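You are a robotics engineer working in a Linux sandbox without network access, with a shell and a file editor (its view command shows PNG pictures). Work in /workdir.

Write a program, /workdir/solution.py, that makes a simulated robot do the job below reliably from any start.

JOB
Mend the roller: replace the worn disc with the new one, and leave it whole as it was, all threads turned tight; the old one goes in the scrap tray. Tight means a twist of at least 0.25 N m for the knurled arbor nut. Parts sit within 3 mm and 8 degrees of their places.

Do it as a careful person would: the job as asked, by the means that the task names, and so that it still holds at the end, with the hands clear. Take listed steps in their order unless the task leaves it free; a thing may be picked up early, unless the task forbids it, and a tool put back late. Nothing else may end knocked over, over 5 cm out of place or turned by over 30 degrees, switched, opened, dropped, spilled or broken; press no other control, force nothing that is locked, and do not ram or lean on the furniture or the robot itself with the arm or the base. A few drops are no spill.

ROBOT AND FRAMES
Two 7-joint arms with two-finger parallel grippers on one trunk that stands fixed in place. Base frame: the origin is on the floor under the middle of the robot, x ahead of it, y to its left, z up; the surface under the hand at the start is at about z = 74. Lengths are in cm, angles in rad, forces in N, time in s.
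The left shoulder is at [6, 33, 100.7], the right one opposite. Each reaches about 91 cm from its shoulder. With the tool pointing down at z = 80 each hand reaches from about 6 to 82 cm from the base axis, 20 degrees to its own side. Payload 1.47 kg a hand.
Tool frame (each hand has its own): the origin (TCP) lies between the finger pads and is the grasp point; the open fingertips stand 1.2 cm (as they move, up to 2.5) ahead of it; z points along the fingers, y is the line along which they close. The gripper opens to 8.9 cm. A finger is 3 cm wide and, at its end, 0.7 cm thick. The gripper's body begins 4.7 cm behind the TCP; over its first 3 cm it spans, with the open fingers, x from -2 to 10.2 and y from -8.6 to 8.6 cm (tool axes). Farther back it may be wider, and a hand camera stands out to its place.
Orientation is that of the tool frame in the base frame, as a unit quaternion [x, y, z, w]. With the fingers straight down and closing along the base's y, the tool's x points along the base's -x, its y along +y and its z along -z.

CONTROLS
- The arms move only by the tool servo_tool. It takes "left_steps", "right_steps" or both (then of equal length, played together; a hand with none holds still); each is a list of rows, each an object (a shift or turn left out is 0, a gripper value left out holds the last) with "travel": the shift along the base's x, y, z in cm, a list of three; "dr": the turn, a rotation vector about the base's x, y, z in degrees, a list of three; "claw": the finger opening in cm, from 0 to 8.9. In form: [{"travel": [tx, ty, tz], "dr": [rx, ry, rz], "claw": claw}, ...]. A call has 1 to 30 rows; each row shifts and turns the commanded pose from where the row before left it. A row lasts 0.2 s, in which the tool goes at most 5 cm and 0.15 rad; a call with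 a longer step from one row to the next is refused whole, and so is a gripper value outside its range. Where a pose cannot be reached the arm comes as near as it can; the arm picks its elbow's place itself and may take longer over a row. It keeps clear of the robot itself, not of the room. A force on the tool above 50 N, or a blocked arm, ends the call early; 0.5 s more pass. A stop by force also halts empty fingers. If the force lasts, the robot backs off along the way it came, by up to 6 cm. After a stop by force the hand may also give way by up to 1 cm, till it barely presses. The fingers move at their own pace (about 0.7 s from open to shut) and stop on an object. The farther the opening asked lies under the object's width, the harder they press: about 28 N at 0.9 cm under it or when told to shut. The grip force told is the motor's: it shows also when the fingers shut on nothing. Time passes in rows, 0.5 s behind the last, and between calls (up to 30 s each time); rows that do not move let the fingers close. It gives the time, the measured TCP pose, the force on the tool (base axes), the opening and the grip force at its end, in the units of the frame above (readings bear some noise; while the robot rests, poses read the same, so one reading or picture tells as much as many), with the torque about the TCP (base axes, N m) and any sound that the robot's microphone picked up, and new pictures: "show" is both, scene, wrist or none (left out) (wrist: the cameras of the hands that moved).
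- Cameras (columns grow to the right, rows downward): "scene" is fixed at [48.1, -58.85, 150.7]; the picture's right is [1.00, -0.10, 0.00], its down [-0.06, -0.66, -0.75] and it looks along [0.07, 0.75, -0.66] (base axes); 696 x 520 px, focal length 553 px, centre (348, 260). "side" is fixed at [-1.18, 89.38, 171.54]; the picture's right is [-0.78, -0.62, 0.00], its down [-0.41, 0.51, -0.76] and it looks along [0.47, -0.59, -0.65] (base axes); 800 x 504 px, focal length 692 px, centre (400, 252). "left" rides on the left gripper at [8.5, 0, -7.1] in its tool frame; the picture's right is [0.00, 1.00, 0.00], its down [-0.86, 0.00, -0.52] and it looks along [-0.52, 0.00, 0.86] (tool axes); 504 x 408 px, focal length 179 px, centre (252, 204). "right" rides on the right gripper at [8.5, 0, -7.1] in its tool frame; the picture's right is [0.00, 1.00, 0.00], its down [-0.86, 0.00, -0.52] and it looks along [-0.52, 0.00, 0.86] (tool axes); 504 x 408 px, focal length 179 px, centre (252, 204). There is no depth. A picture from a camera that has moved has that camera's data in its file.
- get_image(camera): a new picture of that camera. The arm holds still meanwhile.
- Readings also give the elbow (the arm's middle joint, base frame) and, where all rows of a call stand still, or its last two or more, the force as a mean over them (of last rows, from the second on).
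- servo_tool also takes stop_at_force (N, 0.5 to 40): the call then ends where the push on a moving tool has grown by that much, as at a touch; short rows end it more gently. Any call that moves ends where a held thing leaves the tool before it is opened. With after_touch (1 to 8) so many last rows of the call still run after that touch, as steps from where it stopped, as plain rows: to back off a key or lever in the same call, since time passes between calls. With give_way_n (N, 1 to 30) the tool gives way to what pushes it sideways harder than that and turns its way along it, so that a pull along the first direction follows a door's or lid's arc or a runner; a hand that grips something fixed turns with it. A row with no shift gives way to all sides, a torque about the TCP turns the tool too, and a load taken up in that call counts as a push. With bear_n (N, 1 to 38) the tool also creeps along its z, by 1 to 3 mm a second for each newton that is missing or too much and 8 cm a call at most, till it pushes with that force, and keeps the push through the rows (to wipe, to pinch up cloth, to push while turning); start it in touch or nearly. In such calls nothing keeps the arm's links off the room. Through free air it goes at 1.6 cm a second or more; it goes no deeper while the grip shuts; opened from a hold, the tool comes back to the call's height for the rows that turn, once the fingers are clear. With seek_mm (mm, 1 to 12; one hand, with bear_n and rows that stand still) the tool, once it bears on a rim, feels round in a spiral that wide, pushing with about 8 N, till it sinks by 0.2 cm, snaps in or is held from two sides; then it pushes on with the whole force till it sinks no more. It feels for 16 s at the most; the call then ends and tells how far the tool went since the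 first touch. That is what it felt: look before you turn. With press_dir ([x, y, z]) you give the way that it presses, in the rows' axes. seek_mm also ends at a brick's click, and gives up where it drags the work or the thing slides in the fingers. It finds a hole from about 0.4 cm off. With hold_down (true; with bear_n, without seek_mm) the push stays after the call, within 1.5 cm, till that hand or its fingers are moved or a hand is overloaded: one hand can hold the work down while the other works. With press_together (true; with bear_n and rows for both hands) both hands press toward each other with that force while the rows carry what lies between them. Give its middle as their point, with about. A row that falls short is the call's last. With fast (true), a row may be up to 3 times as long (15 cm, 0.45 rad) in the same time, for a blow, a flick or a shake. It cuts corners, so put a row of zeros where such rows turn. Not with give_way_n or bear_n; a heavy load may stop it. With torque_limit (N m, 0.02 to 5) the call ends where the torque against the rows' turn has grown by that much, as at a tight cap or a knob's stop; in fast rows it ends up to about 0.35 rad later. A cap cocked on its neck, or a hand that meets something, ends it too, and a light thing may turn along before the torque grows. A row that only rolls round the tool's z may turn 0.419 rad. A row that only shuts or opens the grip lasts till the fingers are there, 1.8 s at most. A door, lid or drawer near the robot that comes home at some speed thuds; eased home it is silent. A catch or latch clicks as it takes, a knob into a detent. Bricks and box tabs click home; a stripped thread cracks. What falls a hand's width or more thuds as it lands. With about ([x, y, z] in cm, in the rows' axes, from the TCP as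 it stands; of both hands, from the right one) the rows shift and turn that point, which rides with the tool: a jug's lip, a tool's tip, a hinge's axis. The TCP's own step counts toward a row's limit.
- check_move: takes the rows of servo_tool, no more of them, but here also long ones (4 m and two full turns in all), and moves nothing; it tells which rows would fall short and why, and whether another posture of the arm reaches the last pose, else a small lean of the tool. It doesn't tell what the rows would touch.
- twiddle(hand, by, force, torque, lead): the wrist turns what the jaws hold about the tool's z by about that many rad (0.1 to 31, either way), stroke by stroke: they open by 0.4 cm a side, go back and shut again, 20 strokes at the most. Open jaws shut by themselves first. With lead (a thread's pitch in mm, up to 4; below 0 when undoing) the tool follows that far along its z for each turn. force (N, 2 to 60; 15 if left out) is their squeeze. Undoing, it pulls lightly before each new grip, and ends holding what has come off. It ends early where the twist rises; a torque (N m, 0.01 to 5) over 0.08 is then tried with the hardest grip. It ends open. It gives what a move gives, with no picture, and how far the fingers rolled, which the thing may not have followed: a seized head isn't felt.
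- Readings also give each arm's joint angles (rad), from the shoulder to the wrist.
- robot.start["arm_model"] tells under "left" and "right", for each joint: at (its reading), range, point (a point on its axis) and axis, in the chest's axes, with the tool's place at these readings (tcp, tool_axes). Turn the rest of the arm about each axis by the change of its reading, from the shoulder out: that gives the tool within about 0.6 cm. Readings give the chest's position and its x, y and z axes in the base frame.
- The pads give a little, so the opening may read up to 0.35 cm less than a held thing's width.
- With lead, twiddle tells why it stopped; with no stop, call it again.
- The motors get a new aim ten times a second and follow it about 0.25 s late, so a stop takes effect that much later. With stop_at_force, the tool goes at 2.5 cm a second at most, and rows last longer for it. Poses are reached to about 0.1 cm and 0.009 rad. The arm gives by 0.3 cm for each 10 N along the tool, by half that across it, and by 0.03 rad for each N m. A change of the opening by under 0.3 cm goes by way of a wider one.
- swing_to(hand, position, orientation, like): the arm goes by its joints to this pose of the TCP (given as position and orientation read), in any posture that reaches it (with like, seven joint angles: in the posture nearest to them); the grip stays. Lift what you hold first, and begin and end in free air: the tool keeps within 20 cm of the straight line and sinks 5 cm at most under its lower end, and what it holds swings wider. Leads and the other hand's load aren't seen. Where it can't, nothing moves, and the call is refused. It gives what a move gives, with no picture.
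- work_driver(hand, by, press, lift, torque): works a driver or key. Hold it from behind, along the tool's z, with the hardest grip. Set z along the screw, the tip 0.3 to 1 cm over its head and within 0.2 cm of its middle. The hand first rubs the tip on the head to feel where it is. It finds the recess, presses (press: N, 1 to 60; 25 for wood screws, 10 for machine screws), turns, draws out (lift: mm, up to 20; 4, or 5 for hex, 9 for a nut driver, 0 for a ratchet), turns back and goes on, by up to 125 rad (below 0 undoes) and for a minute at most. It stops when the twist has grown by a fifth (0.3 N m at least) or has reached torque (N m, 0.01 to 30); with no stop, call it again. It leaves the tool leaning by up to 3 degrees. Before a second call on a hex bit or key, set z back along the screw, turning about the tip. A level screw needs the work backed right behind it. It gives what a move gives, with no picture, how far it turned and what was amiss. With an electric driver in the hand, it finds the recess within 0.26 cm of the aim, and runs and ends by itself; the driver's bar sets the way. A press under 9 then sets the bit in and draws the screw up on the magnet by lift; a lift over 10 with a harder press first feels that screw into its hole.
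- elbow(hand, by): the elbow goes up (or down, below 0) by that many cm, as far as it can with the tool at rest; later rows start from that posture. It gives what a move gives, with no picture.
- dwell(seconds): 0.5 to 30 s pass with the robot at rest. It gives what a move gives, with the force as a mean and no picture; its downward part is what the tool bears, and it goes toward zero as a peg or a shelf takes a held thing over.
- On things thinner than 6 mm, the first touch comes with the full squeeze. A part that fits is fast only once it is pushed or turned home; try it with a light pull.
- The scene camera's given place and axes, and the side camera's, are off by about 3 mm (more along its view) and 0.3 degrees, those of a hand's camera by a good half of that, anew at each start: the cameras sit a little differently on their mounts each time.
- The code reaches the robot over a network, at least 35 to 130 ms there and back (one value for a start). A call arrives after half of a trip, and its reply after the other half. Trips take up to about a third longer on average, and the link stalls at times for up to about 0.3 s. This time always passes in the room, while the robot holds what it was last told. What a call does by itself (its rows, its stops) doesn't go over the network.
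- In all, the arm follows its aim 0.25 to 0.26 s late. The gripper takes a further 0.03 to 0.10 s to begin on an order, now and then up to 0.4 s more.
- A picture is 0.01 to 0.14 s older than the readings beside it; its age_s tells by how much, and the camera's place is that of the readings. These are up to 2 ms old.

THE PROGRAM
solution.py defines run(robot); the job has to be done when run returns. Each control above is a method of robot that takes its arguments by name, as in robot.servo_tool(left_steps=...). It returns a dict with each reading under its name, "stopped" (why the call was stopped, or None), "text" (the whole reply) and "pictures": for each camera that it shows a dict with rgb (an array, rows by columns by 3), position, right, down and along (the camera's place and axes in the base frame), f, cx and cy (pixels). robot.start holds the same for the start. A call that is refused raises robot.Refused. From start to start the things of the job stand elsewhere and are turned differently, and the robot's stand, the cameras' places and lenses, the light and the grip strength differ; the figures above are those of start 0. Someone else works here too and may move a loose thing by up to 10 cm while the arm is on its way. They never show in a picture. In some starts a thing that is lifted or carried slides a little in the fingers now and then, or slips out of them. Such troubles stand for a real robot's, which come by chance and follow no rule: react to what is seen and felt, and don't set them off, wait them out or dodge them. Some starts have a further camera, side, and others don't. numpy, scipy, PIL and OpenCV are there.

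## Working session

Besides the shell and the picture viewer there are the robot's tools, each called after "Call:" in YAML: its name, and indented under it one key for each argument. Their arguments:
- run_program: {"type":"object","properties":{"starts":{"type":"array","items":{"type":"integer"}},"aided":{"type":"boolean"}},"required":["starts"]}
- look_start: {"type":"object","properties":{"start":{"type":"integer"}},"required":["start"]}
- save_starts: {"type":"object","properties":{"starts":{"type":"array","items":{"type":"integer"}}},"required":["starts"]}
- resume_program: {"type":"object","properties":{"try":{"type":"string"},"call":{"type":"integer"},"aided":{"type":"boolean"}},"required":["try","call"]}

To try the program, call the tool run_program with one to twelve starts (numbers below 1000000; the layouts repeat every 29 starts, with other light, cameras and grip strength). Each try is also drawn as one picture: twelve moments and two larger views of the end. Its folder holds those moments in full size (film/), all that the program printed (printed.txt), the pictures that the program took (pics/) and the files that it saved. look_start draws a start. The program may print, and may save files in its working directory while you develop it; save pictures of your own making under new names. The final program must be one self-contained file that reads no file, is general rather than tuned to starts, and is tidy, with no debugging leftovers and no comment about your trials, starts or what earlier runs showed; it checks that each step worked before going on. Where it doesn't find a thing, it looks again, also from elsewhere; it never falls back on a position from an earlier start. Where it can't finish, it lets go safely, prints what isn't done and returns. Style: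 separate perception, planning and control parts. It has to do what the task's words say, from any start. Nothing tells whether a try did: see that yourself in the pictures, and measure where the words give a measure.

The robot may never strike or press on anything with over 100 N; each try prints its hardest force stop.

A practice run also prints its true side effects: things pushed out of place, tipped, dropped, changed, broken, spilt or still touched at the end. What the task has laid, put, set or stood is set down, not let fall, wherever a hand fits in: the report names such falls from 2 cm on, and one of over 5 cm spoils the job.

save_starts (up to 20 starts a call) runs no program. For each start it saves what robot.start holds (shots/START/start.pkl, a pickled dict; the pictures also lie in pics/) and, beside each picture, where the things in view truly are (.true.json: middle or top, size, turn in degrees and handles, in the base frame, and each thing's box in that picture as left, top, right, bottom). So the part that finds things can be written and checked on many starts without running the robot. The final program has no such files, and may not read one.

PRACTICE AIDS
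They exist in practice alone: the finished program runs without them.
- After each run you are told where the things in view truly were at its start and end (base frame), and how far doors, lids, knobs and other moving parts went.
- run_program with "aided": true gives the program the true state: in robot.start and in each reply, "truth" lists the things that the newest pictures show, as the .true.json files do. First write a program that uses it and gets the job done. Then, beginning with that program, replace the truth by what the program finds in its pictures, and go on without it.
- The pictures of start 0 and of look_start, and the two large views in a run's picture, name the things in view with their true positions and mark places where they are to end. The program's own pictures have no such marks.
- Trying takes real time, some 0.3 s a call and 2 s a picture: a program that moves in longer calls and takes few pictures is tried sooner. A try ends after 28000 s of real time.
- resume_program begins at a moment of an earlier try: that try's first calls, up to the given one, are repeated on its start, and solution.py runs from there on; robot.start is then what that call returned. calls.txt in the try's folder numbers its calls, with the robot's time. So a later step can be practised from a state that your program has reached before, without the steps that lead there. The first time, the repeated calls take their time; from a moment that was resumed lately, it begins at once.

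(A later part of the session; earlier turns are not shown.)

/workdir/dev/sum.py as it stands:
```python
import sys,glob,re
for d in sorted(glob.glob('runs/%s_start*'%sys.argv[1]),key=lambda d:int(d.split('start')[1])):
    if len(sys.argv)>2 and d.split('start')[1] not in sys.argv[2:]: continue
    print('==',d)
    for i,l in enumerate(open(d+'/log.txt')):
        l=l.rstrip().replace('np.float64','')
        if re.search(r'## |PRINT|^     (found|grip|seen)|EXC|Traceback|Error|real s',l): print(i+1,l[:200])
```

Call:
run_program:
  starts: [1,2,6,10,12,19,24,27]
  aided: true

```text
start 1: the program ran to its end; ended at 1611 s after 618 calls; force stops 0; side effects: br nut was dropped, not set down; br disc was dropped, not set down; br disc was dropped, not set down; picture: runs/040_start1/film.png
truly, at the start (base frame, cm): disc middle [66.5, 28.0, 79.3], turned -90.0 degrees; disc middle [66.5, 28.0, 82.5], turned -90.0 degrees; disc middle [54.5, 56.0, 75.1], turned 149.0 degrees; disc middle [66.5, 28.0, 88.9], turned -90.0 degrees; roller flange middle [66.5, 28.0, 90.5], turned -90.0 degrees; knurled arbor nut middle [66.5, 28.0, 92.0], turned -90.0 degrees; worn disc middle [66.5, 28.0, 85.7], turned -90.0 degrees; scrap top [72.5, 4.3, 74.4], turned -75.0 degrees
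truly, at the end (base frame, cm): disc middle [66.5, 28.0, 79.3], turned -90.0 degrees; disc middle [66.5, 28.0, 82.5], turned -90.0 degrees; disc middle [66.5, 28.0, 85.7], turned -90.0 degrees; spacer middle [66.5, 28.0, 87.3], turned -31.0 degrees; disc middle [66.5, 28.1, 88.9], turned -90.0 degrees; roller flange middle [66.5, 28.0, 90.5], turned -91.0 degrees; knurled arbor nut middle [66.5, 28.0, 92.0], turned -66.0 degrees; worn disc middle [71.1, 4.7, 75.5], turned -109.0 degrees; scrap top [72.5, 4.3, 74.4], turned -75.0 degrees
Trying again: the nut was dropped on purpose.
Trying again: the disc was dropped on purpose.
Trying again: the spacer was dropped on purpose.
Trying again: the disc was dropped on purpose.
Trying again: swing_to was refused: it found no way there; nothing moved.
The roller is mended and tight, and the worn disc is in the tray.

start 2: the program ran to its end; ended at 820 s after 229 calls; force stops 0; side effects: br nut on the floor; picture: runs/040_start2/film.png
truly, at the start (base frame, cm): disc middle [61.5, 13.0, 79.3], turned -90.0 degrees; disc middle [61.5, 13.0, 82.5], turned -90.0 degrees; disc middle [62.3, 31.9, 75.1], turned -65.0 degrees; disc middle [61.5, 13.0, 88.9], turned -90.0 degrees; roller flange middle [61.5, 13.0, 90.5], turned -90.0 degrees; knurled arbor nut middle [61.5, 13.0, 92.0], turned -90.0 degrees; worn disc middle [61.5, 13.0, 85.7], turned -90.0 degrees; scrap top [61.5, -5.3, 74.4], turned -85.0 degrees; scrap tray middle [61.5, -5.3, 75.7], turned -85.0 degrees
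truly, at the end (base frame, cm): disc middle [61.5, 13.0, 79.3], turned -90.0 degrees; disc middle [61.5, 13.0, 82.5], turned -90.0 degrees; disc middle [62.3, 31.9, 75.1], turned -65.0 degrees; disc middle [61.5, 13.0, 88.9], turned -90.0 degrees; roller flange middle [61.5, 13.0, 90.5], turned -90.0 degrees; worn disc middle [61.5, 13.0, 85.7], turned -90.0 degrees; scrap top [61.5, -5.3, 74.4], turned -85.0 degrees
Trying again: the nut was dropped on purpose.
Stopped: the nut is nowhere to be seen. Not done: the worn disc is not in the tray; the new disc is not fitted; the roller is not whole and tight.

start 6: the program ran to its end; ended at 1267 s after 474 calls; force stops 0; side effects: br flange was dropped, not set down; br disc was dropped, not set down; br nut was dropped, not set down; picture: runs/040_start6/film.png
truly, at the start (base frame, cm): disc middle [56.5, 8.0, 79.3], turned -90.0 degrees; disc middle [56.5, 8.0, 82.5], turned -90.0 degrees; disc middle [55.7, 33.9, 75.1], turned -157.0 degrees; disc middle [56.5, 8.0, 88.9], turned -90.0 degrees; roller flange middle [56.5, 8.0, 90.5], turned -90.0 degrees; knurled arbor nut middle [56.5, 8.0, 92.0], turned -90.0 degrees; worn disc middle [56.5, 8.0, 85.7], turned -90.0 degrees; scrap top [73.3, -14.4, 74.4], turned -69.0 degrees
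truly, at the end (base frame, cm): disc middle [56.5, 8.0, 79.3], turned -90.0 degrees; disc middle [56.5, 8.0, 82.5], turned -90.0 degrees; spacer middle [56.5, 8.0, 84.1], turned -90.0 degrees; disc middle [56.5, 8.0, 85.7], turned 90.0 degrees; spacer middle [56.5, 8.0, 87.3], turned -91.0 degrees; disc middle [56.5, 8.0, 88.9], turned -91.0 degrees; roller flange middle [56.5, 8.0, 90.5], turned 149.0 degrees; knurled arbor nut middle [56.5, 8.0, 91.9], turned -46.0 degrees; worn disc middle [73.6, -14.4, 75.5], turned -22.0 degrees; scrap top [73.3, -14.4, 74.4], turned -69.0 degrees
Trying again: the nut was dropped on purpose.
Trying again: the flange was dropped on purpose.
Trying again: the left hand did not get to where it was sent.
Trying again: the disc was dropped on purpose.
Trying again: the worn disc was dropped on purpose.
Trying again: the disc has been moved.
The roller is mended and tight, and the worn disc is in the tray.

start 10: the program ran to its end; ended at 1202 s after 474 calls; force stops 0; side effects: br disc was dropped, not set down; br nut was dropped, not set down; br flange was dropped, not set down; picture: runs/040_start10/film.png
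truly, at the start (base frame, cm): disc middle [56.5, 28.0, 79.3], turned -90.0 degrees; disc middle [56.5, 28.0, 82.5], turned -90.0 degrees; disc middle [40.6, 40.8, 75.1], turned 101.0 degrees; disc middle [56.5, 28.0, 88.9], turned -90.0 degrees; roller flange middle [56.5, 28.0, 90.5], turned -90.0 degrees; knurled arbor nut middle [56.5, 28.0, 92.0], turned -90.0 degrees; worn disc middle [56.5, 28.0, 85.7], turned -90.0 degrees; scrap top [55.2, 1.3, 74.4], turned -62.0 degrees; scrap tray middle [55.2, 1.3, 75.7], turned -62.0 degrees
truly, at the end (base frame, cm): disc middle [56.5, 28.0, 79.3], turned -90.0 degrees; disc middle [56.5, 28.0, 82.5], turned -90.0 degrees; spacer middle [56.5, 28.0, 84.1], turned -90.0 degrees; disc middle [56.5, 28.0, 85.7], turned 30.0 degrees; disc middle [56.5, 28.0, 88.9], turned -90.0 degrees; roller flange middle [56.5, 28.0, 90.5], turned 31.0 degrees; knurled arbor nut middle [56.5, 28.0, 92.0], turned -91.0 degrees; worn disc middle [55.7, 0.8, 75.5], turned -104.0 degrees; scrap top [55.2, 1.3, 74.4], turned -62.0 degrees
Trying again: the nut was dropped on purpose.
Trying again: the flange was dropped on purpose.
Trying again: the flange slipped out of the fingers.
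Trying again: the disc was dropped on purpose.
Trying again: the disc was dropped on purpose.
The roller is mended and tight, and the worn disc is in the tray.

start 12: the program ran to its end; ended at 1378 s after 502 calls; force stops 0; side effects: br disc was dropped, not set down; br worn was dropped, not set down; picture: runs/040_start12/film.png
truly, at the start (base frame, cm): disc middle [66.5, 8.0, 79.3], turned -90.0 degrees; disc middle [66.5, 8.0, 82.5], turned -90.0 degrees; disc middle [68.4, 26.9, 75.1], turned -57.0 degrees; disc middle [66.5, 8.0, 88.9], turned -90.0 degrees; roller flange middle [66.5, 8.0, 90.5], turned -90.0 degrees; knurled arbor nut middle [66.5, 8.0, 92.0], turned -90.0 degrees; worn disc middle [66.5, 8.0, 85.7], turned -90.0 degrees; scrap top [74.8, -18.2, 74.4], turned -112.0 degrees
truly, at the end (base frame, cm): disc middle [66.5, 8.0, 79.3], turned -90.0 degrees; disc middle [66.5, 8.0, 82.5], turned -90.0 degrees; disc middle [66.5, 8.0, 85.7], turned -90.0 degrees; disc middle [66.5, 8.0, 88.9], turned -30.0 degrees; roller flange middle [66.5, 8.1, 90.5], turned -90.0 degrees; knurled arbor nut middle [66.5, 8.0, 92.0], turned 41.0 degrees; worn disc middle [75.0, -17.9, 75.5], turned 168.0 degrees; scrap top [74.8, -18.2, 74.4], turned -112.0 degrees
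Trying again: the disc was dropped on purpose.
Trying again: the worn disc was dropped on purpose.
Trying again: the worn disc was dropped on purpose.
Trying again: the worn disc has been moved.
Trying again: the disc was dropped on purpose.
Trying again: the disc slipped out of the fingers.
The roller is mended and tight, and the worn disc is in the tray.

start 19: the program ran to its end; ended at 1815 s after 737 calls; force stops 0; side effects: br disc was dropped, not set down; br nut was dropped, not set down; br flange was dropped, not set down; picture: runs/040_start19/film.png
truly, at the start (base frame, cm): disc middle [61.5, 23.0, 79.3], turned -90.0 degrees; disc middle [61.5, 23.0, 82.5], turned -90.0 degrees; disc middle [71.8, 38.0, 75.1], turned 48.0 degrees; disc middle [61.5, 23.0, 88.9], turned -90.0 degrees; roller flange middle [61.5, 23.0, 90.5], turned -90.0 degrees; knurled arbor nut middle [61.5, 23.0, 92.0], turned -90.0 degrees; worn disc middle [61.5, 23.0, 85.7], turned -90.0 degrees; scrap top [54.4, 0.2, 74.4], turned -85.0 degrees; scrap tray middle [54.4, 0.2, 75.7], turned -85.0 degrees
truly, at the end (base frame, cm): disc middle [61.5, 23.0, 79.3], turned -90.0 degrees; disc middle [61.5, 23.0, 82.5], turned -90.0 degrees; disc middle [61.5, 23.0, 85.7], turned -30.0 degrees; disc middle [61.5, 23.0, 88.9], turned -91.0 degrees; roller flange middle [61.5, 23.0, 90.5], turned 150.0 degrees; knurled arbor nut middle [61.5, 23.0, 92.0], turned 61.0 degrees; worn disc middle [54.5, -0.1, 75.5], turned -114.0 degrees; scrap top [54.4, 0.2, 74.4], turned -85.0 degrees
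Trying again: the nut was dropped on purpose.
Trying again: the flange was dropped on purpose.
Trying again: the left hand did not get to where it was sent.
Trying again: the spacer was dropped on purpose.
Trying again: the left hand did not get to where it was sent.
Trying again: the disc was dropped on purpose.
Trying again: the nut is not where it was.
Trying again: the nut is not where it was.
The roller is mended and tight, and the worn disc is in the tray.

start 24: the program ran to its end; ended at 1234 s after 493 calls; force stops 0; side effects: none; picture: runs/040_start24/film.png
truly, at the start (base frame, cm): disc middle [51.5, 23.0, 79.3], turned -90.0 degrees; disc middle [51.5, 23.0, 82.5], turned -90.0 degrees; disc middle [58.8, 47.6, 75.1], turned -139.0 degrees; disc middle [51.5, 23.0, 88.9], turned -90.0 degrees; roller flange middle [51.5, 23.0, 90.5], turned -90.0 degrees; knurled arbor nut middle [51.5, 23.0, 92.0], turned -90.0 degrees; worn disc middle [51.5, 23.0, 85.7], turned -90.0 degrees; scrap top [45.3, 1.5, 74.4], turned -57.0 degrees; scrap tray middle [45.3, 1.5, 75.7], turned -57.0 degrees
truly, at the end (base frame, cm): disc middle [51.5, 23.0, 79.3], turned -90.0 degrees; disc middle [51.5, 23.0, 82.5], turned -90.0 degrees; disc middle [51.5, 23.0, 85.7], turned -150.0 degrees; disc middle [51.5, 23.0, 88.9], turned -90.0 degrees; roller flange middle [51.5, 23.0, 90.5], turned 30.0 degrees; knurled arbor nut middle [51.5, 23.0, 92.0], turned 88.0 degrees; worn disc middle [47.1, -0.6, 75.5], turned -129.0 degrees; scrap top [46.3, 0.6, 74.4], turned -52.0 degrees
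Trying again: the nut was dropped on purpose.
Trying again: the nut was dropped on purpose.
Trying again: the flange was dropped on purpose.
Trying again: the disc was dropped on purpose.
Trying again: the flange slipped out of the fingers.
The roller is mended and tight, and the worn disc is in the tray.

start 27: the program ran to its end; ended at 981 s after 311 calls; force stops 0; side effects: br nut on the floor; picture: runs/040_start27/film.png
truly, at the start (base frame, cm): disc middle [61.5, -17.0, 79.3], turned -90.0 degrees; disc middle [61.5, -17.0, 82.5], turned -90.0 degrees; disc middle [60.3, 4.0, 75.1], turned -119.0 degrees; disc middle [61.5, -17.0, 88.9], turned -90.0 degrees; roller flange middle [61.5, -17.0, 90.5], turned -90.0 degrees; knurled arbor nut middle [61.5, -17.0, 92.0], turned -90.0 degrees; worn disc middle [61.5, -17.0, 85.7], turned -90.0 degrees; scrap top [57.2, -44.4, 74.4], turned -115.0 degrees
truly, at the end (base frame, cm): disc middle [61.5, -17.0, 79.3], turned -90.0 degrees; disc middle [61.5, -17.0, 82.5], turned -90.0 degrees; disc middle [60.3, 4.0, 75.1], turned -119.0 degrees; disc middle [61.5, -17.0, 88.9], turned -90.0 degrees; roller flange middle [61.5, -17.0, 90.5], turned -90.0 degrees; worn disc middle [61.5, -17.0, 85.7], turned -90.0 degrees; scrap top [57.2, -44.4, 74.4], turned -115.0 degrees
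Trying again: the nut was dropped on purpose.
Stopped: the nut is nowhere to be seen. Not done: the worn disc is not in the tray; the new disc is not fitted; the roller is not whole and tight.
```

```bash
cd /workdir; cp old/solution_025.py solution.py; grep -n "## DROP" runs/040_*/log.txt | cut -c1-120; for s in 1 6 19; do echo "=== $s"; grep -n -B6 "did not get to where\|swing_to was refused" runs/040_start$s/log.txt | grep -v "image\|dwell" | cut -c1-330; done
```

```text
runs/040_start1/log.txt:81:   ## DROP nut far 8.0 z 97 tilt 49
runs/040_start1/log.txt:328:   ## DROP disc far 8.0 z 99 moving
runs/040_start1/log.txt:381:   ## DROP spacer far 9.3 z 93 tilt 31
runs/040_start1/log.txt:506:   ## DROP disc far 8.7 z 99 tilt 55
runs/040_start10/log.txt:81:   ## DROP nut far 11.5 z 94 tilt 40
runs/040_start10/log.txt:136:   ## DROP flange far 4.6 z 98 moving
runs/040_start10/log.txt:306:   ## DROP disc far 15.0 z 95 tilt 46
runs/040_start10/log.txt:428:   ## DROP disc far 16.0 z 89 moving
runs/040_start12/log.txt:139:   ## DROP disc far 10.5 z 96 moving
runs/040_start12/log.txt:243:   ## DROP worn disc far 17.8 z 86 moving
runs/040_start12/log.txt:293:   ## DROP worn disc far 18.8 z 93 tilt 51
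runs/040_start12/log.txt:506:   ## DROP disc far 23.2 z 94 tilt 42
runs/040_start19/log.txt:94:   ## DROP nut far 5.7 z 98 moving
runs/040_start19/log.txt:226:   ## DROP flange far 10.3 z 95 tilt 46
runs/040_start19/log.txt:333:   ## DROP spacer far 6.9 z 96 moving
runs/040_start19/log.txt:459:   ## DROP disc far 2.6 z 99 moving
runs/040_start2/log.txt:92:   ## DROP nut far 6.9 z 97 moving
runs/040_start24/log.txt:90:   ## DROP nut far 2.3 z 98 moving
runs/040_start24/log.txt:126:   ## DROP nut far 8.1 z 97 moving
runs/040_start24/log.txt:231:   ## DROP flange far 8.1 z 97 moving
runs/040_start24/log.txt:343:   ## DROP disc far 3.5 z 99 moving
runs/040_start27/log.txt:89:   ## DROP nut far 6.9 z 97 moving
runs/040_start6/log.txt:92:   ## DROP nut far 11.5 z 94 tilt 40
runs/040_start6/log.txt:150:   ## DROP flange far 4.6 z 98 moving
runs/040_start6/log.txt:234:   ## DROP disc far 16.2 z 95 tilt 46
runs/040_start6/log.txt:345:   ## DROP worn disc far 13.3 z 89 moving
=== 1
599-#430 t1104 l 30r [0.08, -0.95, 1.68] g- -> p[51.56, 61.18, 84.63] h120.3 lean[-0.8, 1.1] F[0.0, 0.0, -1.5] gap8.84 q7 1.1  
600-#431 t1109 l 30r [0.08, -0.9, -0.44] g- -> p[51.69, 60.33, 84.41] h-112.8 lean[14.1, 34.6] F[0.6, -0.2, -2.4] gap8.84 q7 3.1  left hand out of reach, approached as far as the arm can: row 21 (row 21: joint 7 at its end (1 is at the shoulder); short by 0.1 cm and 0.07 rad)
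601-#432 t1115 l 30r [-0.18, 0.8, 0.34] g- -> p[51.6, 61.14, 84.78] h113.5 lean[-3.2, 2.5] F[0.0, -0.7, -2.2] gap8.84 q7 0.8  
602-#433 t1122 l 30r [-0.08, 0.92, 18.11] g- -> p[51.84, 62.01, 102.86] h-35.5 lean[39.7, -22.3] F[-0.5, 0.0, -2.5] gap8.77 q7 -2.1  
603-#434 t1124 l 11r [0.0, 0.0, 9.14] g- -> p[51.67, 62.02, 111.98] h-35.6 lean[39.7, -22.3] F[-0.3, -0.1, -2.2] gap8.77 q7 -1.9  
604-#435 swing_to EXC Refused('it found no way there; nothing moved')
605:PRINT Trying again: swing_to was refused: it found no way there; nothing moved.
=== 6
202-#135 t463 l 1r [0.0, 0.0, 0.0] claw 6.8 g- -> p[39.29, 11.87, 76.82] h40.3 lean[34.3, 29.1] F[-0.6, 0.1, 0.0] gap6.83 q7 -0.9  
203-#136 t464 l 4r [0.0, 0.0, 1.5] g10.0 -> p[39.26, 12.05, 78.31] h40.3 lean[34.3, 29.1] F[-0.3, -0.2, -0.1] gap6.83 q7 -0.9  
204-#137 t466 l 2r [0.0, 0.0, 4.63] g- -> p[39.06, 11.85, 82.92] h40.7 lean[34.1, 29.3] F[-0.6, -0.2, -0.2] gap6.83 q7 -1.0  
205-#138 t468 l 16r [17.41, -3.83, 16.02] claw 5.4 g- -> p[51.9, 9.24, 97.34] h-8.5 lean[14.5, -0.9] F[-0.2, 0.4, -0.4] gap5.38 q7 -2.7  left hand out of reach, approached as far as the arm can: row 11 (row 11: joint 3, 5 at its end (1 is at the shoulder); short by 0.9 cm and 0.07 rad)
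206-#139 t474 l 27r [-12.84, 2.61, 14.66] g- -> p[38.98, 11.83, 111.9] h40.9 lean[34.1, 28.9] F[0.5, 0.7, 0.8] gap5.38 q7 -1.3  
207-#140 t479 l swing_to g- -> p[30.03, 38.03, 111.99] h11.9 lean[0.0, 0.0] F[-0.6, 0.6, -0.2] gap5.38 q7 0.5  
208:PRINT Trying again: the left hand did not get to where it was sent.
=== 19
280-#198 t596 l 4r [0.0, 0.0, 1.5] g10.0 -> p[45.38, 19.6, 78.17] h-79.6 lean[7.2, -39.8] F[1.0, 0.5, 0.1] gap6.84 q7 0.3  
281-#199 t597 l 2r [0.0, 0.0, 4.8] g- -> p[45.34, 19.59, 82.92] h-79.1 lean[7.1, -39.9] F[1.0, 0.2, -0.5] gap6.84 q7 0.4  
282-#200 t601 l 17r [16.14, 3.42, 16.05] claw 5.4 g- -> p[59.98, 22.79, 98.63] h-16.3 lean[4.0, -1.0] F[-0.4, -0.7, 0.9] gap5.47 q7 2.8  left hand out of reach, approached as far as the arm can: row 15 (row 15: joint 6 at its end (1 is at the shoulder); short by 0.9 cm and 0.07 rad)
283-#201 t602 l 30r [-14.64, -3.2, 12.67] g- -> p[59.97, 22.74, 98.62] h-16.5 lean[4.0, -1.0] F[0.4, -0.2, -0.1] gap5.47 q7 2.8  left hand out of reach, approached as far as the arm can: row 2 (row 2: joint 6 at its end (1 is at the shoulder); short by 0.3 cm and 0.017 rad)
284-#202 t603 l 2r [0.0, 0.0, 0.7] g- -> p[59.83, 22.79, 99.27] h-16.4 lean[4.3, -1.0] F[0.5, 0.4, 0.0] gap5.47 q7 2.9  
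285-#203 t608 l swing_to g- -> p[29.97, 38.02, 112.0] h11.7 lean[-0.1, -0.0] F[-1.0, -0.5, -0.6] gap5.47 q7 0.5  
286:PRINT Trying again: the left hand did not get to where it was sent.
--
385-#276 t742 l 1r [0.0, 0.0, 0.0] claw 5.4 g- -> p[45.7, 28.3, 77.06] h42.6 lean[33.1, 30.3] F[-0.2, 0.0, -0.5] gap5.36 q7 -0.2  
386-#277 t744 l 4r [0.0, 0.0, 1.5] g10.0 -> p[45.68, 28.3, 78.54] h42.7 lean[33.1, 30.2] F[-0.2, 0.3, -0.3] gap5.36 q7 -0.2  
387-#278 t745 l 2r [0.0, 0.0, 4.43] g- -> p[45.68, 28.34, 83.03] h42.7 lean[33.1, 30.2] F[1.1, -0.2, 0.3] gap5.36 q7 -0.3  
388-#279 t748 l 14r [15.77, -5.3, 15.94] claw 5.4 g- -> p[60.0, 23.38, 98.45] h-5.7 lean[4.6, -0.6] F[0.3, -0.1, -0.7] gap5.36 q7 -2.7  left hand out of reach, approached as far as the arm can: row 12 (row 12: joint 1, 6 at its end (1 is at the shoulder); short by 0.6 cm and 0.035 rad)
389-#280 t754 l 28r [-14.32, 4.96, 13.55] g- -> p[45.71, 28.43, 112.03] h42.4 lean[33.0, 30.2] F[1.0, -0.2, -0.4] gap5.36 q7 -1.5  
390-#281 t760 l swing_to g- -> p[29.96, 38.08, 112.09] h11.7 lean[0.1, 0.0] F[0.2, 0.8, 0.0] gap5.36 q7 0.5  
391:PRINT Trying again: the left hand did not get to where it was sent.
```

```bash
cd /workdir && for s in 2 27; do n=$(grep -n "## DROP" runs/040_start$s/log.txt | head -1 | cut -d: -f1); sed -n "$((n-7)),$((n+8))p" runs/040_start$s/log.txt | cut -c1-220; echo; done; grep -n -B12 -A3 "nut is not where it was" runs/040_start19/log.txt | grep -v "dwell" | cut -c1-220
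```

```text
     held [0.11, -0.03, 0.89] -> ([0.11, -0.03, 0.89], '[61.45, 13.01, 95.4] turn -20.6 tilt [-0.2, 0.3]')
     arbor [61.489, 13.011, 92.974] [[61.489, 13.011]] [] eye [8.664, 0.086, -7.488]
>> put_down left [45.5, 10.5, 73.97]
#52 check every row is in reach
#53 t287 l 2r [0.0, 0.0, 2.08] g- -> p[61.38, 13.04, 98.34] h140.3 lean[0.0, -0.3] F[0.9, 0.2, -1.7] gap3.88 q7 2.7  
#54 t291 l 17r [-7.72, -1.25, -1.63] g- -> p[53.75, 11.72, 96.87] h51.4 lean[-0.0, 0.1] F[0.0, 0.0, -0.3] gap5.62 q7 1.3  heard: thud
#55 t293 l 1r [0.0, 0.0, 0.0] claw 5.4 g- -> p[53.76, 11.71, 96.8] h51.4 lean[-0.0, 0.1] F[0.8, -0.3, -0.5] gap5.50 q7 1.3  heard: thud, thud
   ## DROP nut far 6.9 z 97 moving
PRINT Trying again: the nut was dropped on purpose.
>> search nut
#56 t294 l 2r [0.0, 0.0, 2.17] g- -> p[53.7, 11.81, 98.98] h51.4 lean[-0.0, 0.1] F[0.8, -0.2, -0.3] gap5.50 q7 1.3  
>> feel_top 92.97 0.55
#57 t297 l 14r [7.79, 1.2, -0.01] claw 2.8 g- -> p[61.58, 12.95, 98.89] h-19.7 lean[0.1, -0.1] F[-0.5, -0.8, 0.3] gap2.78 q7 0.0  
#58 t298 l 1r [0.0, 0.0, 0.08] g10.0 -> p[61.57, 12.96, 98.97] h-19.7 lean[0.1, -0.0] F[0.0, -1.2, -0.1] gap2.78 q7 0.0  
#59 t300 l 6r [-0.08, 0.05, -2.87] g4.0 -> p[61.48, 13.02, 96.07] h-20.2 lean[0.0, -0.0] F[-0.8, 0.2, -0.2] gap2.78 q7 -0.0  
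#60 t303 l 12r [0.01, -0.01, -1.12] g4.0 -> p[61.51, 13.04, 95.02] h-19.7 lean[-0.0, -0.1] F[-0.2, -0.7, -0.5] gap2.78 q7 0.0  

     held [-0.14, 0.01, 0.78] -> ([-0.14, 0.01, 0.77], '[61.36, -16.97, 95.34] turn -6.1 tilt [0.2, -0.1]')
     arbor [61.5, -16.966, 92.934] [[61.5, -16.966]] [] eye [8.458, -0.043, -7.221]
>> put_down right [45.5, -15.0, 73.93]
#49 check every row is in reach
#50 t286 r 2r [0.0, 0.0, 2.09] g- -> p[61.48, -16.94, 98.19] h16.1 lean[0.0, 0.0] F[0.1, -0.4, -1.4] gap4.01 q7 0.0  
#51 t288 r 6r [-10.42, 1.33, -2.64] g- -> p[51.1, -15.63, 95.58] h29.3 lean[0.5, 0.0] F[-0.4, 0.3, 0.3] gap5.64 q7 -0.1  heard: thud
#52 t290 r 1r [0.0, 0.0, 0.0] claw 5.4 g- -> p[51.15, -15.65, 95.57] h29.4 lean[0.1, 0.1] F[0.0, 0.3, 0.3] gap5.49 q7 -0.1  heard: thud, thud, thud
   ## DROP nut far 6.9 z 97 moving
PRINT Trying again: the nut was dropped on purpose.
>> search nut
#53 t291 r 2r [0.0, 0.0, 3.36] g- -> p[51.07, -15.58, 98.95] h29.4 lean[0.2, 0.2] F[-0.2, 0.2, -0.4] gap5.49 q7 -0.1  
>> feel_top 92.93 0.55
#54 t292 r 4r [10.43, -1.39, -0.02] claw 2.8 g- -> p[61.53, -17.0, 98.96] h16.1 lean[-0.1, 0.2] F[-0.3, -0.9, 0.5] gap2.76 q7 0.0  
#55 t294 r 6r [-0.03, 0.03, -2.9] g4.0 -> p[61.51, -16.94, 96.1] h16.1 lean[0.0, -0.3] F[1.0, -0.7, 0.7] gap2.76 q7 0.0  
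#56 t297 r 12r [-0.01, -0.03, -1.19] g4.0 -> p[61.5, -16.9, 94.86] h16.1 lean[0.1, 0.1] F[-0.7, -0.1, -0.4] gap2.76 q7 0.0  
     top None

651-#465 t1083 l 2r [0.0, 0.0, 3.89] g- -> p[61.47, 23.11, 98.01] h-10.0 lean[-0.2, 0.0] F[-0.3, -0.5, 0.4] gap2.81 q7 -0.2  
652-#466 t1086 l 10r [-18.95, 14.28, -15.04] claw 6.0 g- -> p[42.43, 37.35, 83.01] h6.9 lean[-0.2, -0.0] F[0.5, -0.2, -0.2] gap5.98 q7 0.1  
654-#468 image left
655-     find nut r2.5 () {} -> [42.76, 37.42, 75.97] turn 0.3 tilt [-0.1, -0.1] sup 0.70 
656-#469 t1089 l 8r [0.31, 0.08, -3.62] g5.0 -> p[42.82, 37.36, 79.27] h6.8 lean[0.1, 0.4] F[0.2, -0.1, 0.4] gap5.98 q7 -0.0  
658-#471 image left
659-     find nut r2.5 () {} -> NONE 
660-     find nut r2.5 () {} -> [42.81, 37.44, 76.37] turn -0.4 tilt [0.0, 0.0] sup 0.52 
661-     find nut r13.0 () {} -> NONE 
662-     find nut r13.0 () {} -> [42.81, 37.44, 76.37] turn -1.1 tilt [0.0, 0.0] sup 0.52 
663:PRINT Trying again: the nut is not where it was.
664->> put_on nut
665->> search nut
666-#472 t1093 l 7r [0.0, 0.0, 19.67] g- -> p[42.8, 37.31, 99.1] h6.8 lean[0.2, 0.1] F[0.4, 0.2, -0.1] gap5.98 q7 0.3  
--
862-#630 t1448 l 2r [0.0, 0.0, 3.99] g- -> p[41.75, 42.98, 82.96] h-58.0 lean[23.7, -38.1] F[0.3, -0.2, 0.2] gap5.45 q7 -2.7  
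863-#631 t1454 l 29r [0.73, -1.04, 0.01] claw 6.0 g- -> p[42.45, 41.99, 83.01] h85.8 lean[0.3, -0.2] F[-0.4, -0.3, -0.9] gap6.04 q7 0.4  
865-#633 image left
866-     find nut r2.5 () {} -> [42.58, 41.83, 75.97] turn -0.3 tilt [0.0, 0.0] sup 0.57  TRUE [42.6, 41.9, 76.0] yaw 27 tilt 180
867-#634 t1458 l 8r [0.14, -0.16, -3.59] g5.0 -> p[42.61, 41.79, 79.39] h85.8 lean[0.0, 0.3] F[-0.6, 0.0, 0.0] gap6.04 q7 0.4  
869-#636 image left
870-     find nut r2.5 () {} -> NONE  TRUE [42.6, 41.9, 76.0] yaw 27 tilt 180
871-     find nut r2.5 () {} -> [42.62, 42.08, 76.37] turn -0.6 tilt [0.0, 0.0] sup 0.46  TRUE [42.6, 41.9, 76.0] yaw 27 tilt 180
872-     find nut r13.0 () {} -> NONE  TRUE [42.6, 41.9, 76.0] yaw 27 tilt 180
873-     find nut r13.0 () {} -> [42.62, 42.08, 76.37] turn -0.6 tilt [0.0, 0.0] sup 0.46  TRUE [42.6, 41.9, 76.0] yaw 27 tilt 180
874:PRINT Trying again: the nut is not where it was.
875->> put_on nut
876->> search nut
877-#637 t1462 l 7r [0.0, 0.0, 19.58] g- -> p[42.56, 41.9, 98.95] h85.8 lean[0.2, 0.3] F[1.1, -0.5, -0.2] gap6.04 q7 0.4  
```

```bash
cd /workdir && python3 dev/sum.py 040 19 | cut -c1-220; sed -n 94,135p runs/040_start19/log.txt | grep -v "dwell\|image" | cut -c1-200;  sed -n 664,862p runs/040_start19/log.txt | grep -v "dwell\|image\|check" | cut -c1-200 | grep -n ">> \|found\|seen\|grip\|claw\|STOP" | head -90
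```

```text
== runs/040_start19
94    ## DROP nut far 5.7 z 98 moving
95 PRINT Trying again: the nut was dropped on purpose.
128      seen [([35.67, 33.1, 75.15], 178, (5.55)), ([35.67, 33.1, 75.14], 178, (5.53)), ([35.67, 33.1, 75.15], 178, (5.5))]  TRUE [35.7, 33.1, 75.0] tilt 180
129      found askew [35.67, 33.1, 74.97] 180  TRUE [35.7, 33.1, 75.0] tilt 180
140      grip [([0.92, 0.0, 1.87], 52.0)]
182      seen [([42.82, 34.52, 76.1], 88, (1.86)), ([42.59, 35.1, 75.99], 90, (0.7)), ([42.59, 35.1, 76.0], 90, (0.68))]  TRUE [42.6, 35.1, 75.9] tilt 90
183      found askew [42.82, 34.52, 76.0] 88  TRUE [42.6, 35.1, 75.9] tilt 90
195      grip [([-0.27, 0.0, 1.83], 52.0)]
226    ## DROP flange far 10.3 z 95 tilt 46
228 PRINT Trying again: the flange was dropped on purpose.
261      seen [([53.96, 19.94, 75.08], 12, (1.81)), ([53.96, 19.94, 75.1], 12, (1.78)), ([53.96, 19.94, 75.07], 12, (1.76))]
262      found askew [53.96, 19.94, 75.02] 12
272      grip [([-1.1, 0.0, 1.96], 45.0)]
286 PRINT Trying again: the left hand did not get to where it was sent.
333    ## DROP spacer far 6.9 z 96 moving
334 PRINT Trying again: the spacer was dropped on purpose.
367      seen [([53.86, 25.13, 74.54], 1, (2.45)), ([53.86, 25.13, 74.54], 1, (2.44)), ([53.87, 25.13, 74.55], 1, (2.42))]
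368      found askew [53.86, 25.13, 74.47] 0
378      grip [([-1.25, 0.0, 2.3], 52.0)]
391 PRINT Trying again: the left hand did not get to where it was sent.
459    ## DROP disc far 2.6 z 99 moving
460 PRINT Trying again: the disc was dropped on purpose.
487      seen [([70.86, 34.44, 75.17], 2, (4.58)), ([70.85, 34.45, 75.09], 1, (4.54)), ([70.85, 34.45, 75.09], 1, (4.54))]
488      found on the bench [70.86, 34.44, 75.07] 0
663 PRINT Trying again: the nut is not where it was.
697      seen [([42.52, 37.44, 75.08], 178, (6.37)), ([42.52, 37.45, 75.08], 178, (6.31)), ([42.52, 37.45, 75.08], 178, (6.3))]
698      found askew [42.52, 37.44, 74.97] 180
709      grip [([0.92, 0.0, 1.87], 52.0)]
750      seen [([43.15, 39.04, 75.99], 90, (1.38)), ([43.11, 39.12, 75.8], 91, (1.33)), ([43.42, 39.19, 75.56], 88, (1.05))]  TRUE [42.9, 39.5, 75.9] tilt 90
771      seen [([20.48, 47.1, 75.7], 22, (-0.98)), ([17.48, 46.62, 76.57], 88, (-0.99)), ([17.47, 43.67, 75.47], 93, (-1.08))]  TRUE [42.9, 39.5, 75.9] tilt 90
792      seen [([27.54, 32.64, 75.6], 92, (-0.56)), ([27.58, 32.56, 75.73], 92, (-0.58)), ([28.74, 32.88, 75.61], 93, (-0.67))]  TRUE [42.9, 39.5, 75.9] tilt 90
817      seen [([27.71, 23.38, 75.95], 92, (-0.6)), ([27.71, 23.54, 75.87], 92, (-0.63)), ([28.5, 20.42, 75.61], 95, (-0.73))]  TRUE [42.9, 39.5, 75.9] tilt 90
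838      seen [([28.64, 25.83, 76.05], 85, (-0.74)), ([28.69, 21.66, 75.6], 86, (-0.75)), ([28.68, 23.07, 75.47], 88, (-0.78))]  TRUE [42.9, 39.5, 75.9] tilt 90
839      found askew [43.15, 39.04, 76.0] 90  TRUE [42.9, 39.5, 75.9] tilt 90
851      grip [([-0.27, 0.0, 1.83], 52.0)]
874 PRINT Trying again: the nut is not where it was.
907      seen [([42.72, 41.74, 74.87], 174, (6.08)), ([42.59, 41.88, 75.09], 178, (4.33)), ([42.59, 41.88, 75.09], 178, (4.27))]  TRUE [42.6, 41.9, 75.0] tilt 180
908      found askew [42.72, 41.74, 75.19] 174  TRUE [42.6, 41.9, 75.0] tilt 180
918      grip [([0.92, 0.0, 1.87], 52.0)]
959      seen [([42.0, 42.46, 75.05], 1, (2.61)), ([42.01, 42.46, 75.04], 1, (2.59)), ([42.01, 42.46, 75.04], 1, (2.59))]  TRUE [42.0, 42.4, 75.0] tilt 0
960      found on the bench [42.0, 42.46, 74.97] 0  TRUE [42.0, 42.4, 75.0] tilt 0
1012 PRINT The roller is mended and tight, and the worn disc is in the tray.
1013 real s 2193
   ## DROP nut far 5.7 z 98 moving
PRINT Trying again: the nut was dropped on purpose.
>> search nut
#58 t291 l 2r [0.0, 0.0, 0.97] g- -> p[55.0, 22.6, 98.95] h72.9 lean[0.0, 0.2] F[-0.2, 0.5, -0.6] gap5.42 q7 1.5  
>> feel_top 92.97 0.55
#59 t295 l 16r [6.49, 0.42, 0.02] claw 2.8 g- -> p[61.52, 22.98, 98.9] h-9.6 lean[-0.1, 0.2] F[-0.4, 0.5, -0.4] gap2.76 q7 -0.0  
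#60 t296 l 1r [0.0, 0.0, 0.07] g10.0 -> p[61.53, 22.98, 99.01] h-10.2 lean[-0.1, 0.2] F[0.9, -0.4, 0.7] gap2.76 q7 -0.0  
#61 t298 l 6r [-0.04, 0.04, -2.91] g4.0 -> p[61.48, 23.09, 96.07] h-10.2 lean[-0.0, -0.2] F[0.3, -0.2, 0.4] gap2.76 q7 -0.0  
#62 t301 l 12r [0.01, -0.07, -1.12] g4.0 -> p[61.47, 22.97, 95.09] h-10.2 lean[0.1, 0.3] F[-0.9, 0.2, -0.6] gap2.76 q7 -0.0  
     top None
>> look_round left  nut
#63 t302 l 2r [0.0, 0.0, 2.93] g- -> p[61.5, 22.99, 97.97] h-10.2 lean[0.2, 0.2] F[-0.6, 0.3, -0.9] gap2.76 q7 -0.0  
#64 t305 l 16r [-6.51, -0.47, 1.0] claw 8.9 g- -> p[54.89, 22.46, 98.93] h74.0 lean[0.2, 0.1] F[0.5, 0.4, -0.2] gap8.85 q7 1.5  
     leads [[35.6, 33.2], [35.8, 33.1], [66.7, 14.5], [66.6, 14.4], [63.1, 5.0]]  TRUE [35.7, 33.1, 76.0] yaw -4 tilt 180
>> inspect nut [35.58, 33.23]
#67 t326 l 9r [-18.75, 8.31, -16.01] claw 8.9 g- -> p[36.21, 30.84, 82.99] h103.6 lean[0.1, -0.4] F[0.4, -0.2, -0.1] gap8.85 q7 1.9  
#68 t327 l 3r [-0.04, -0.05, -1.48] g5.0 -> p[36.12, 30.7, 81.48] h103.5 lean[-0.3, 0.2] F[-0.1, 0.6, -0.4] gap8.85 q7 2.0  
#71 t329 l 2r [0.0, 0.0, 1.47] g- -> p[36.2, 30.75, 83.03] h103.5 lean[-0.0, 0.2] F[0.6, 0.0, 0.9] gap8.85 q7 2.0  
#72 t334 l 20r [-3.12, 2.46, -0.06] claw 8.9 g- -> p[33.05, 33.21, 82.89] h0.5 lean[-0.0, 0.5] F[-0.5, 0.2, 0.8] gap8.85 q7 0.3  
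#73 t335 l 3r [0.03, -0.0, -1.38] g5.0 -> p[33.07, 33.17, 81.58] h0.5 lean[0.1, -0.2] F[-0.6, 0.4, 0.5] gap8.85 q7 0.3  
#76 t337 l 2r [0.0, 0.0, 1.38] g- -> p[33.1, 33.25, 83.02] h0.6 lean[0.3, -0.2] F[-0.5, -0.7, 0.5] gap8.85 q7 0.3  
#77 t342 l 20r [3.03, 2.41, -0.05] claw 8.9 g- -> p[36.2, 35.62, 82.88] h-102.6 lean[-0.1, 0.3] F[0.0, 0.2, 0.2] gap8.85 q7 -1.4  
#78 t343 l 3r [-0.07, 0.04, -1.37] g5.0 -> p[36.08, 35.65, 81.49] h-102.6 lean[-0.0, -0.2] F[-0.3, 0.2, -0.2] gap8.85 q7 -1.4  
     tray 5 ([54.0, 0.0, 74.37], 4) [([54.4, 0.2, 74.4], 5.0)]
     seen [([35.67, 33.1, 75.15], 178, np.float64(5.55)), ([35.67, 33.1, 75.14], 178, np.float64(5.53)), ([35.67, 33.1, 75.15], 178, np.float64(5.5))]  TRUE [35.7, 33.1, 75.0] tilt 180
     found askew [35.67, 33.1, 74.97] 180  TRUE [35.7, 33.1, 75.0] tilt 180
>> regrasp nut
#83 check every row is in reach
#84 t351 l 2r [0.0, 0.0, 1.46] g- -> p[36.06, 35.66, 82.96] h-102.6 lean[0.1, -0.1] F[-0.4, 0.3, -0.3] gap8.85 q7 -1.4  
#85 t358 l 30r [0.19, -0.97, 0.01] claw 6.0 g- -> p[36.28, 34.72, 82.91] h65.1 lean[-13.0, -28.6] F[0.1, 0.4, -0.4] gap6.03 q7 0.5  
#86 t359 l 3r [0.0, -0.02, 0.0] g- -> p[36.24, 34.66, 82.96] h69.2 lean[-11.1, -29.9] F[-0.2, -1.0, 0.1] gap6.03 q7 0.5  
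#87 t361 l 8r [0.01, 0.0, -2.84] g6.0 -> p[36.32, 34.65, 80.14] h69.2 lean[-11.1, -29.9] F[-0.7, 0.5, 0.0] gap6.03 q7 0.4  
1:>> put_on nut
2:>> search nut
4:>> feel_top 92.97 0.55
5:#473 t1096 l 8r [18.64, -14.27, -0.13] claw 2.8 g- -> p[61.46, 23.09, 98.81] h-9.9 lean[-0.1, -0.1] F[0.7, -0.4, 0.7] gap2.81 q7 -0.2  
10:>> look_round left  nut
12:#478 t1107 l 20r [-18.66, 14.31, 1.01] claw 8.9 g- -> p[42.75, 37.24, 99.01] h92.8 lean[-0.2, -0.0] F[-0.7, -0.4, 0.4] gap8.90 q7 1.8  
14:>> inspect nut [42.58, 37.28]
15:#481 t1126 l 6r [0.65, -2.31, -16.05] claw 8.9 g- -> p[43.35, 34.95, 82.97] h110.0 lean[-0.1, -0.2] F[0.3, -0.3, -0.6] gap8.90 q7 1.9  
18:#486 t1134 l 20r [-3.4, 2.0, -0.04] claw 8.9 g- -> p[40.06, 36.89, 82.88] h6.7 lean[0.0, -0.2] F[0.4, 0.4, -0.2] gap8.90 q7 0.3  
21:#491 t1142 l 20r [2.71, 2.67, -0.08] claw 8.9 g- -> p[42.81, 39.72, 82.97] h-96.3 lean[-0.2, 0.0] F[-0.4, -1.1, 0.1] gap8.90 q7 -1.3  
24:     seen [([42.52, 37.44, 75.08], 178, np.float64(6.37)), ([42.52, 37.45, 75.08], 178, np.float64(6.31)), ([42.52, 37.45, 75.08], 178, np.float64(6.3))] 
25:     found askew [42.52, 37.44, 74.97] 180 
26:>> regrasp nut
28:#499 t1160 l 30r [-0.04, -0.68, -0.04] claw 6.0 g- -> p[42.9, 39.15, 82.92] h70.9 lean[-9.9, -29.2] F[0.1, -0.1, 0.7] gap5.99 q7 0.8  
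33:#504 t1170 l 1r [0.0, 0.0, 0.0] claw 2.6 g- -> p[42.67, 37.61, 77.06] h78.3 lean[-6.4, -31.2] F[0.5, 0.3, 0.0] gap3.99 q7 0.8  
35:     grip [([0.92, 0.0, 1.87], 52.0)]
36:>> put_down left [43.0, 39.5, 73.97]
41:#511 t1186 l 16r [-0.08, 0.02, -1.53] g4.0 -> p[41.96, 41.19, 76.67] h-62.0 lean[21.4, -39.5] F[0.5, 0.5, 0.3] gap3.99 q7 -2.6 STOP stopped in row 8 (left hand): the force on the tool changed by as mu
42:#512 t1188 l 1r [0.0, 0.0, 0.0] claw 5.4 g- -> p[41.96, 41.19, 76.67] h-62.0 lean[21.4, -39.5] F[0.0, -0.4, 0.4] gap5.45 q7 -2.6  
44:>> search nut
46:>> feel_top 92.97 0.55
47:#515 t1194 l 14r [19.46, -18.18, -0.03] claw 2.8 g- -> p[61.43, 22.97, 99.03] h-10.2 lean[-0.3, -0.3] F[0.3, -0.5, 0.2] gap2.88 q7 -0.5  
51:>> look_round left  nut
53:#519 t1205 l 20r [-18.59, 16.33, 1.01] claw 8.9 g- -> p[42.9, 39.34, 98.95] h95.5 lean[-0.1, -0.1] F[0.0, 0.1, -0.8] gap8.88 q7 0.7  
55:>> inspect nut [42.98, 39.27]
56:#522 t1223 l 6r [1.03, -2.35, -15.97] claw 8.9 g- -> p[43.86, 37.03, 82.96] h113.0 lean[0.0, 0.3] F[-0.9, 0.5, -0.2] gap8.88 q7 1.0  
59:#527 t1231 l 20r [-3.48, 2.0, -0.12] claw 8.9 g- -> p[40.49, 38.91, 82.92] h9.8 lean[0.1, 0.0] F[-0.1, -0.3, 0.7] gap8.88 q7 -0.8  
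62:#532 t1239 l 20r [2.55, 2.92, -0.01] claw 8.9 g- -> p[43.1, 41.71, 82.94] h-93.6 lean[0.0, 0.3] F[0.9, 0.2, -1.0] gap8.88 q7 -2.4  
65:     seen [([43.15, 39.04, 75.99], 90, np.float64(1.38)), ([43.11, 39.12, 75.8], 91, np.float64(1.33)), ([43.42, 39.19, 75.56], 88, np.float64(1.05))]  TRUE [42.9, 39.5, 75.9] tilt 90
66:>> inspect nut [19.64, 45.66]
68:#539 t1256 l 30r [-15.8, 1.83, -0.05] claw 8.9 g- -> p[27.3, 43.55, 82.93] h83.9 lean[0.1, 0.1] F[1.5, 0.1, 0.5] gap8.88 q7 0.2  
72:#545 t1267 l 20r [2.21, 2.13, -0.08] claw 8.9 g- -> p[26.34, 47.97, 82.94] h42.9 lean[0.3, 0.1] F[-0.3, 0.0, 0.5] gap8.88 q7 -0.7  
75:#550 t1275 l 20r [-2.61, 1.94, 0.01] claw 8.9 g- -> p[23.75, 49.81, 82.99] h-60.1 lean[0.1, 0.2] F[-0.5, -0.1, 0.3] gap8.88 q7 -2.3  
78:     seen [([20.48, 47.1, 75.7], 22, np.float64(-0.98)), ([17.48, 46.62, 76.57], 88, np.float64(-0.99)), ([17.47, 43.67, 75.47], 93, np.float64(-1.08))]  TRUE [42.9, 39.5, 75.9] tilt 90
79:>> inspect nut [30.49, 32.75]
81:#557 t1292 l 30r [7.32, -19.56, 0.04] claw 8.9 g- -> p[31.08, 30.37, 82.96] h102.0 lean[-0.0, 0.2] F[-0.6, 0.0, 0.8] gap8.88 q7 1.0  
85:#563 t1301 l 20r [-3.01, 2.52, -0.01] claw 8.9 g- -> p[27.98, 32.8, 83.0] h-0.6 lean[-0.3, 0.3] F[0.2, -0.2, 0.2] gap8.88 q7 -0.8  
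88:#568 t1309 l 20r [3.1, 2.42, 0.04] claw 8.9 g- -> p[31.16, 35.14, 82.97] h-103.6 lean[-0.1, 0.2] F[-0.4, 0.7, 1.1] gap8.88 q7 -2.5  
91:     seen [([27.54, 32.64, 75.6], 92, np.float64(-0.56)), ([27.58, 32.56, 75.73], 92, np.float64(-0.58)), ([28.74, 32.88, 75.61], 93, np.float64(-0.67))]  TRUE [42.9, 39.5, 75.9] tilt 90
92:>> look_round left  nut
94:#575 t1320 l 7r [11.93, 4.18, 16.02] claw 8.9 g- -> p[42.99, 39.49, 99.02] h-76.1 lean[0.3, -0.1] F[0.4, -0.2, 0.0] gap8.88 q7 -2.0  
96:>> inspect nut [27.58, 21.7]
97:#578 t1346 l 29r [-16.02, -20.2, -16.02] claw 8.9 g- -> p[26.98, 19.22, 82.89] h75.0 lean[-0.2, 0.0] F[1.1, 0.5, -0.5] gap8.88 q7 0.9  
100:#583 t1354 l 20r [-1.42, 3.55, 0.0] claw 8.9 g- -> p[25.44, 22.78, 82.99] h-27.2 lean[-0.3, -0.3] F[-0.2, 0.2, -0.6] gap8.88 q7 -0.9  
103:#588 t1362 l 20r [3.59, 0.71, 0.05] claw 8.9 g- -> p[29.11, 23.49, 83.0] h-130.8 lean[0.2, -0.2] F[0.8, -0.4, 0.4] gap8.88 q7 -2.7  
106:     seen [([27.71, 23.38, 75.95], 92, np.float64(-0.6)), ([27.71, 23.54, 75.87], 92, np.float64(-0.63)), ([28.5, 20.42, 75.61], 95, np.float64(-0.73))]  TRUE [42.9, 39.5, 75.9] tilt 90
107:>> inspect nut [27.68, 23.96]
109:#595 t1378 l 30r [-1.68, -1.75, -0.05] claw 8.9 g- -> p[27.6, 21.83, 82.96] h47.4 lean[0.1, 0.0] F[0.5, 0.8, -0.8] gap8.88 q7 0.4  
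113:#601 t1389 l 20r [-0.92, 3.0, -0.05] claw 8.9 g- -> p[26.29, 24.47, 82.96] h-23.0 lean[-0.2, 0.2] F[0.3, -0.3, 0.2] gap8.88 q7 -0.9  
116:#606 t1397 l 20r [2.8, 1.37, -0.01] claw 8.9 g- -> p[29.16, 25.92, 82.97] h-125.6 lean[0.1, -0.2] F[0.2, 0.1, 0.5] gap8.88 q7 -2.6  
119:     seen [([28.64, 25.83, 76.05], 85, np.float64(-0.74)), ([28.69, 21.66, 75.6], 86, np.float64(-0.75)), ([28.68, 23.07, 75.47], 88, np.float64(-0.78))]  TRUE [42.9, 39.5, 75.9] tilt 90
120:     found askew [43.15, 39.04, 76.0] 90  TRUE [42.9, 39.5, 75.9] tilt 90
121:>> regrasp nut
123:#614 t1413 l 30r [9.33, 11.04, 0.07] claw 6.0 g- -> p[38.49, 36.99, 83.09] h48.4 lean[-15.6, -17.7] F[1.2, -0.2, -0.5] gap5.98 q7 -0.3  
129:#620 t1427 l 1r [0.0, 0.0, 0.0] claw 2.6 g- -> p[42.68, 40.14, 77.46] h115.5 lean[13.9, -28.6] F[0.3, -0.7, 0.2] gap3.99 q7 0.5  
131:     grip [([-0.27, 0.0, 1.83], 52.0)]
132:>> put_down left [42.5, 42.0, 73.97]
137:#627 t1444 l 16r [0.06, 0.03, -1.57] g4.0 -> p[41.81, 43.01, 76.67] h-58.1 lean[23.7, -38.1] F[0.4, 0.2, -0.1] gap3.99 q7 -2.8 STOP stopped in row 10 (left hand): the force on the tool changed by as m
138:#628 t1445 l 1r [0.0, 0.0, 0.0] claw 5.4 g- -> p[41.81, 43.01, 76.67] h-58.1 lean[23.7, -38.1] F[0.8, 1.0, 0.1] gap5.45 q7 -2.8  
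140:>> pick left nut
```

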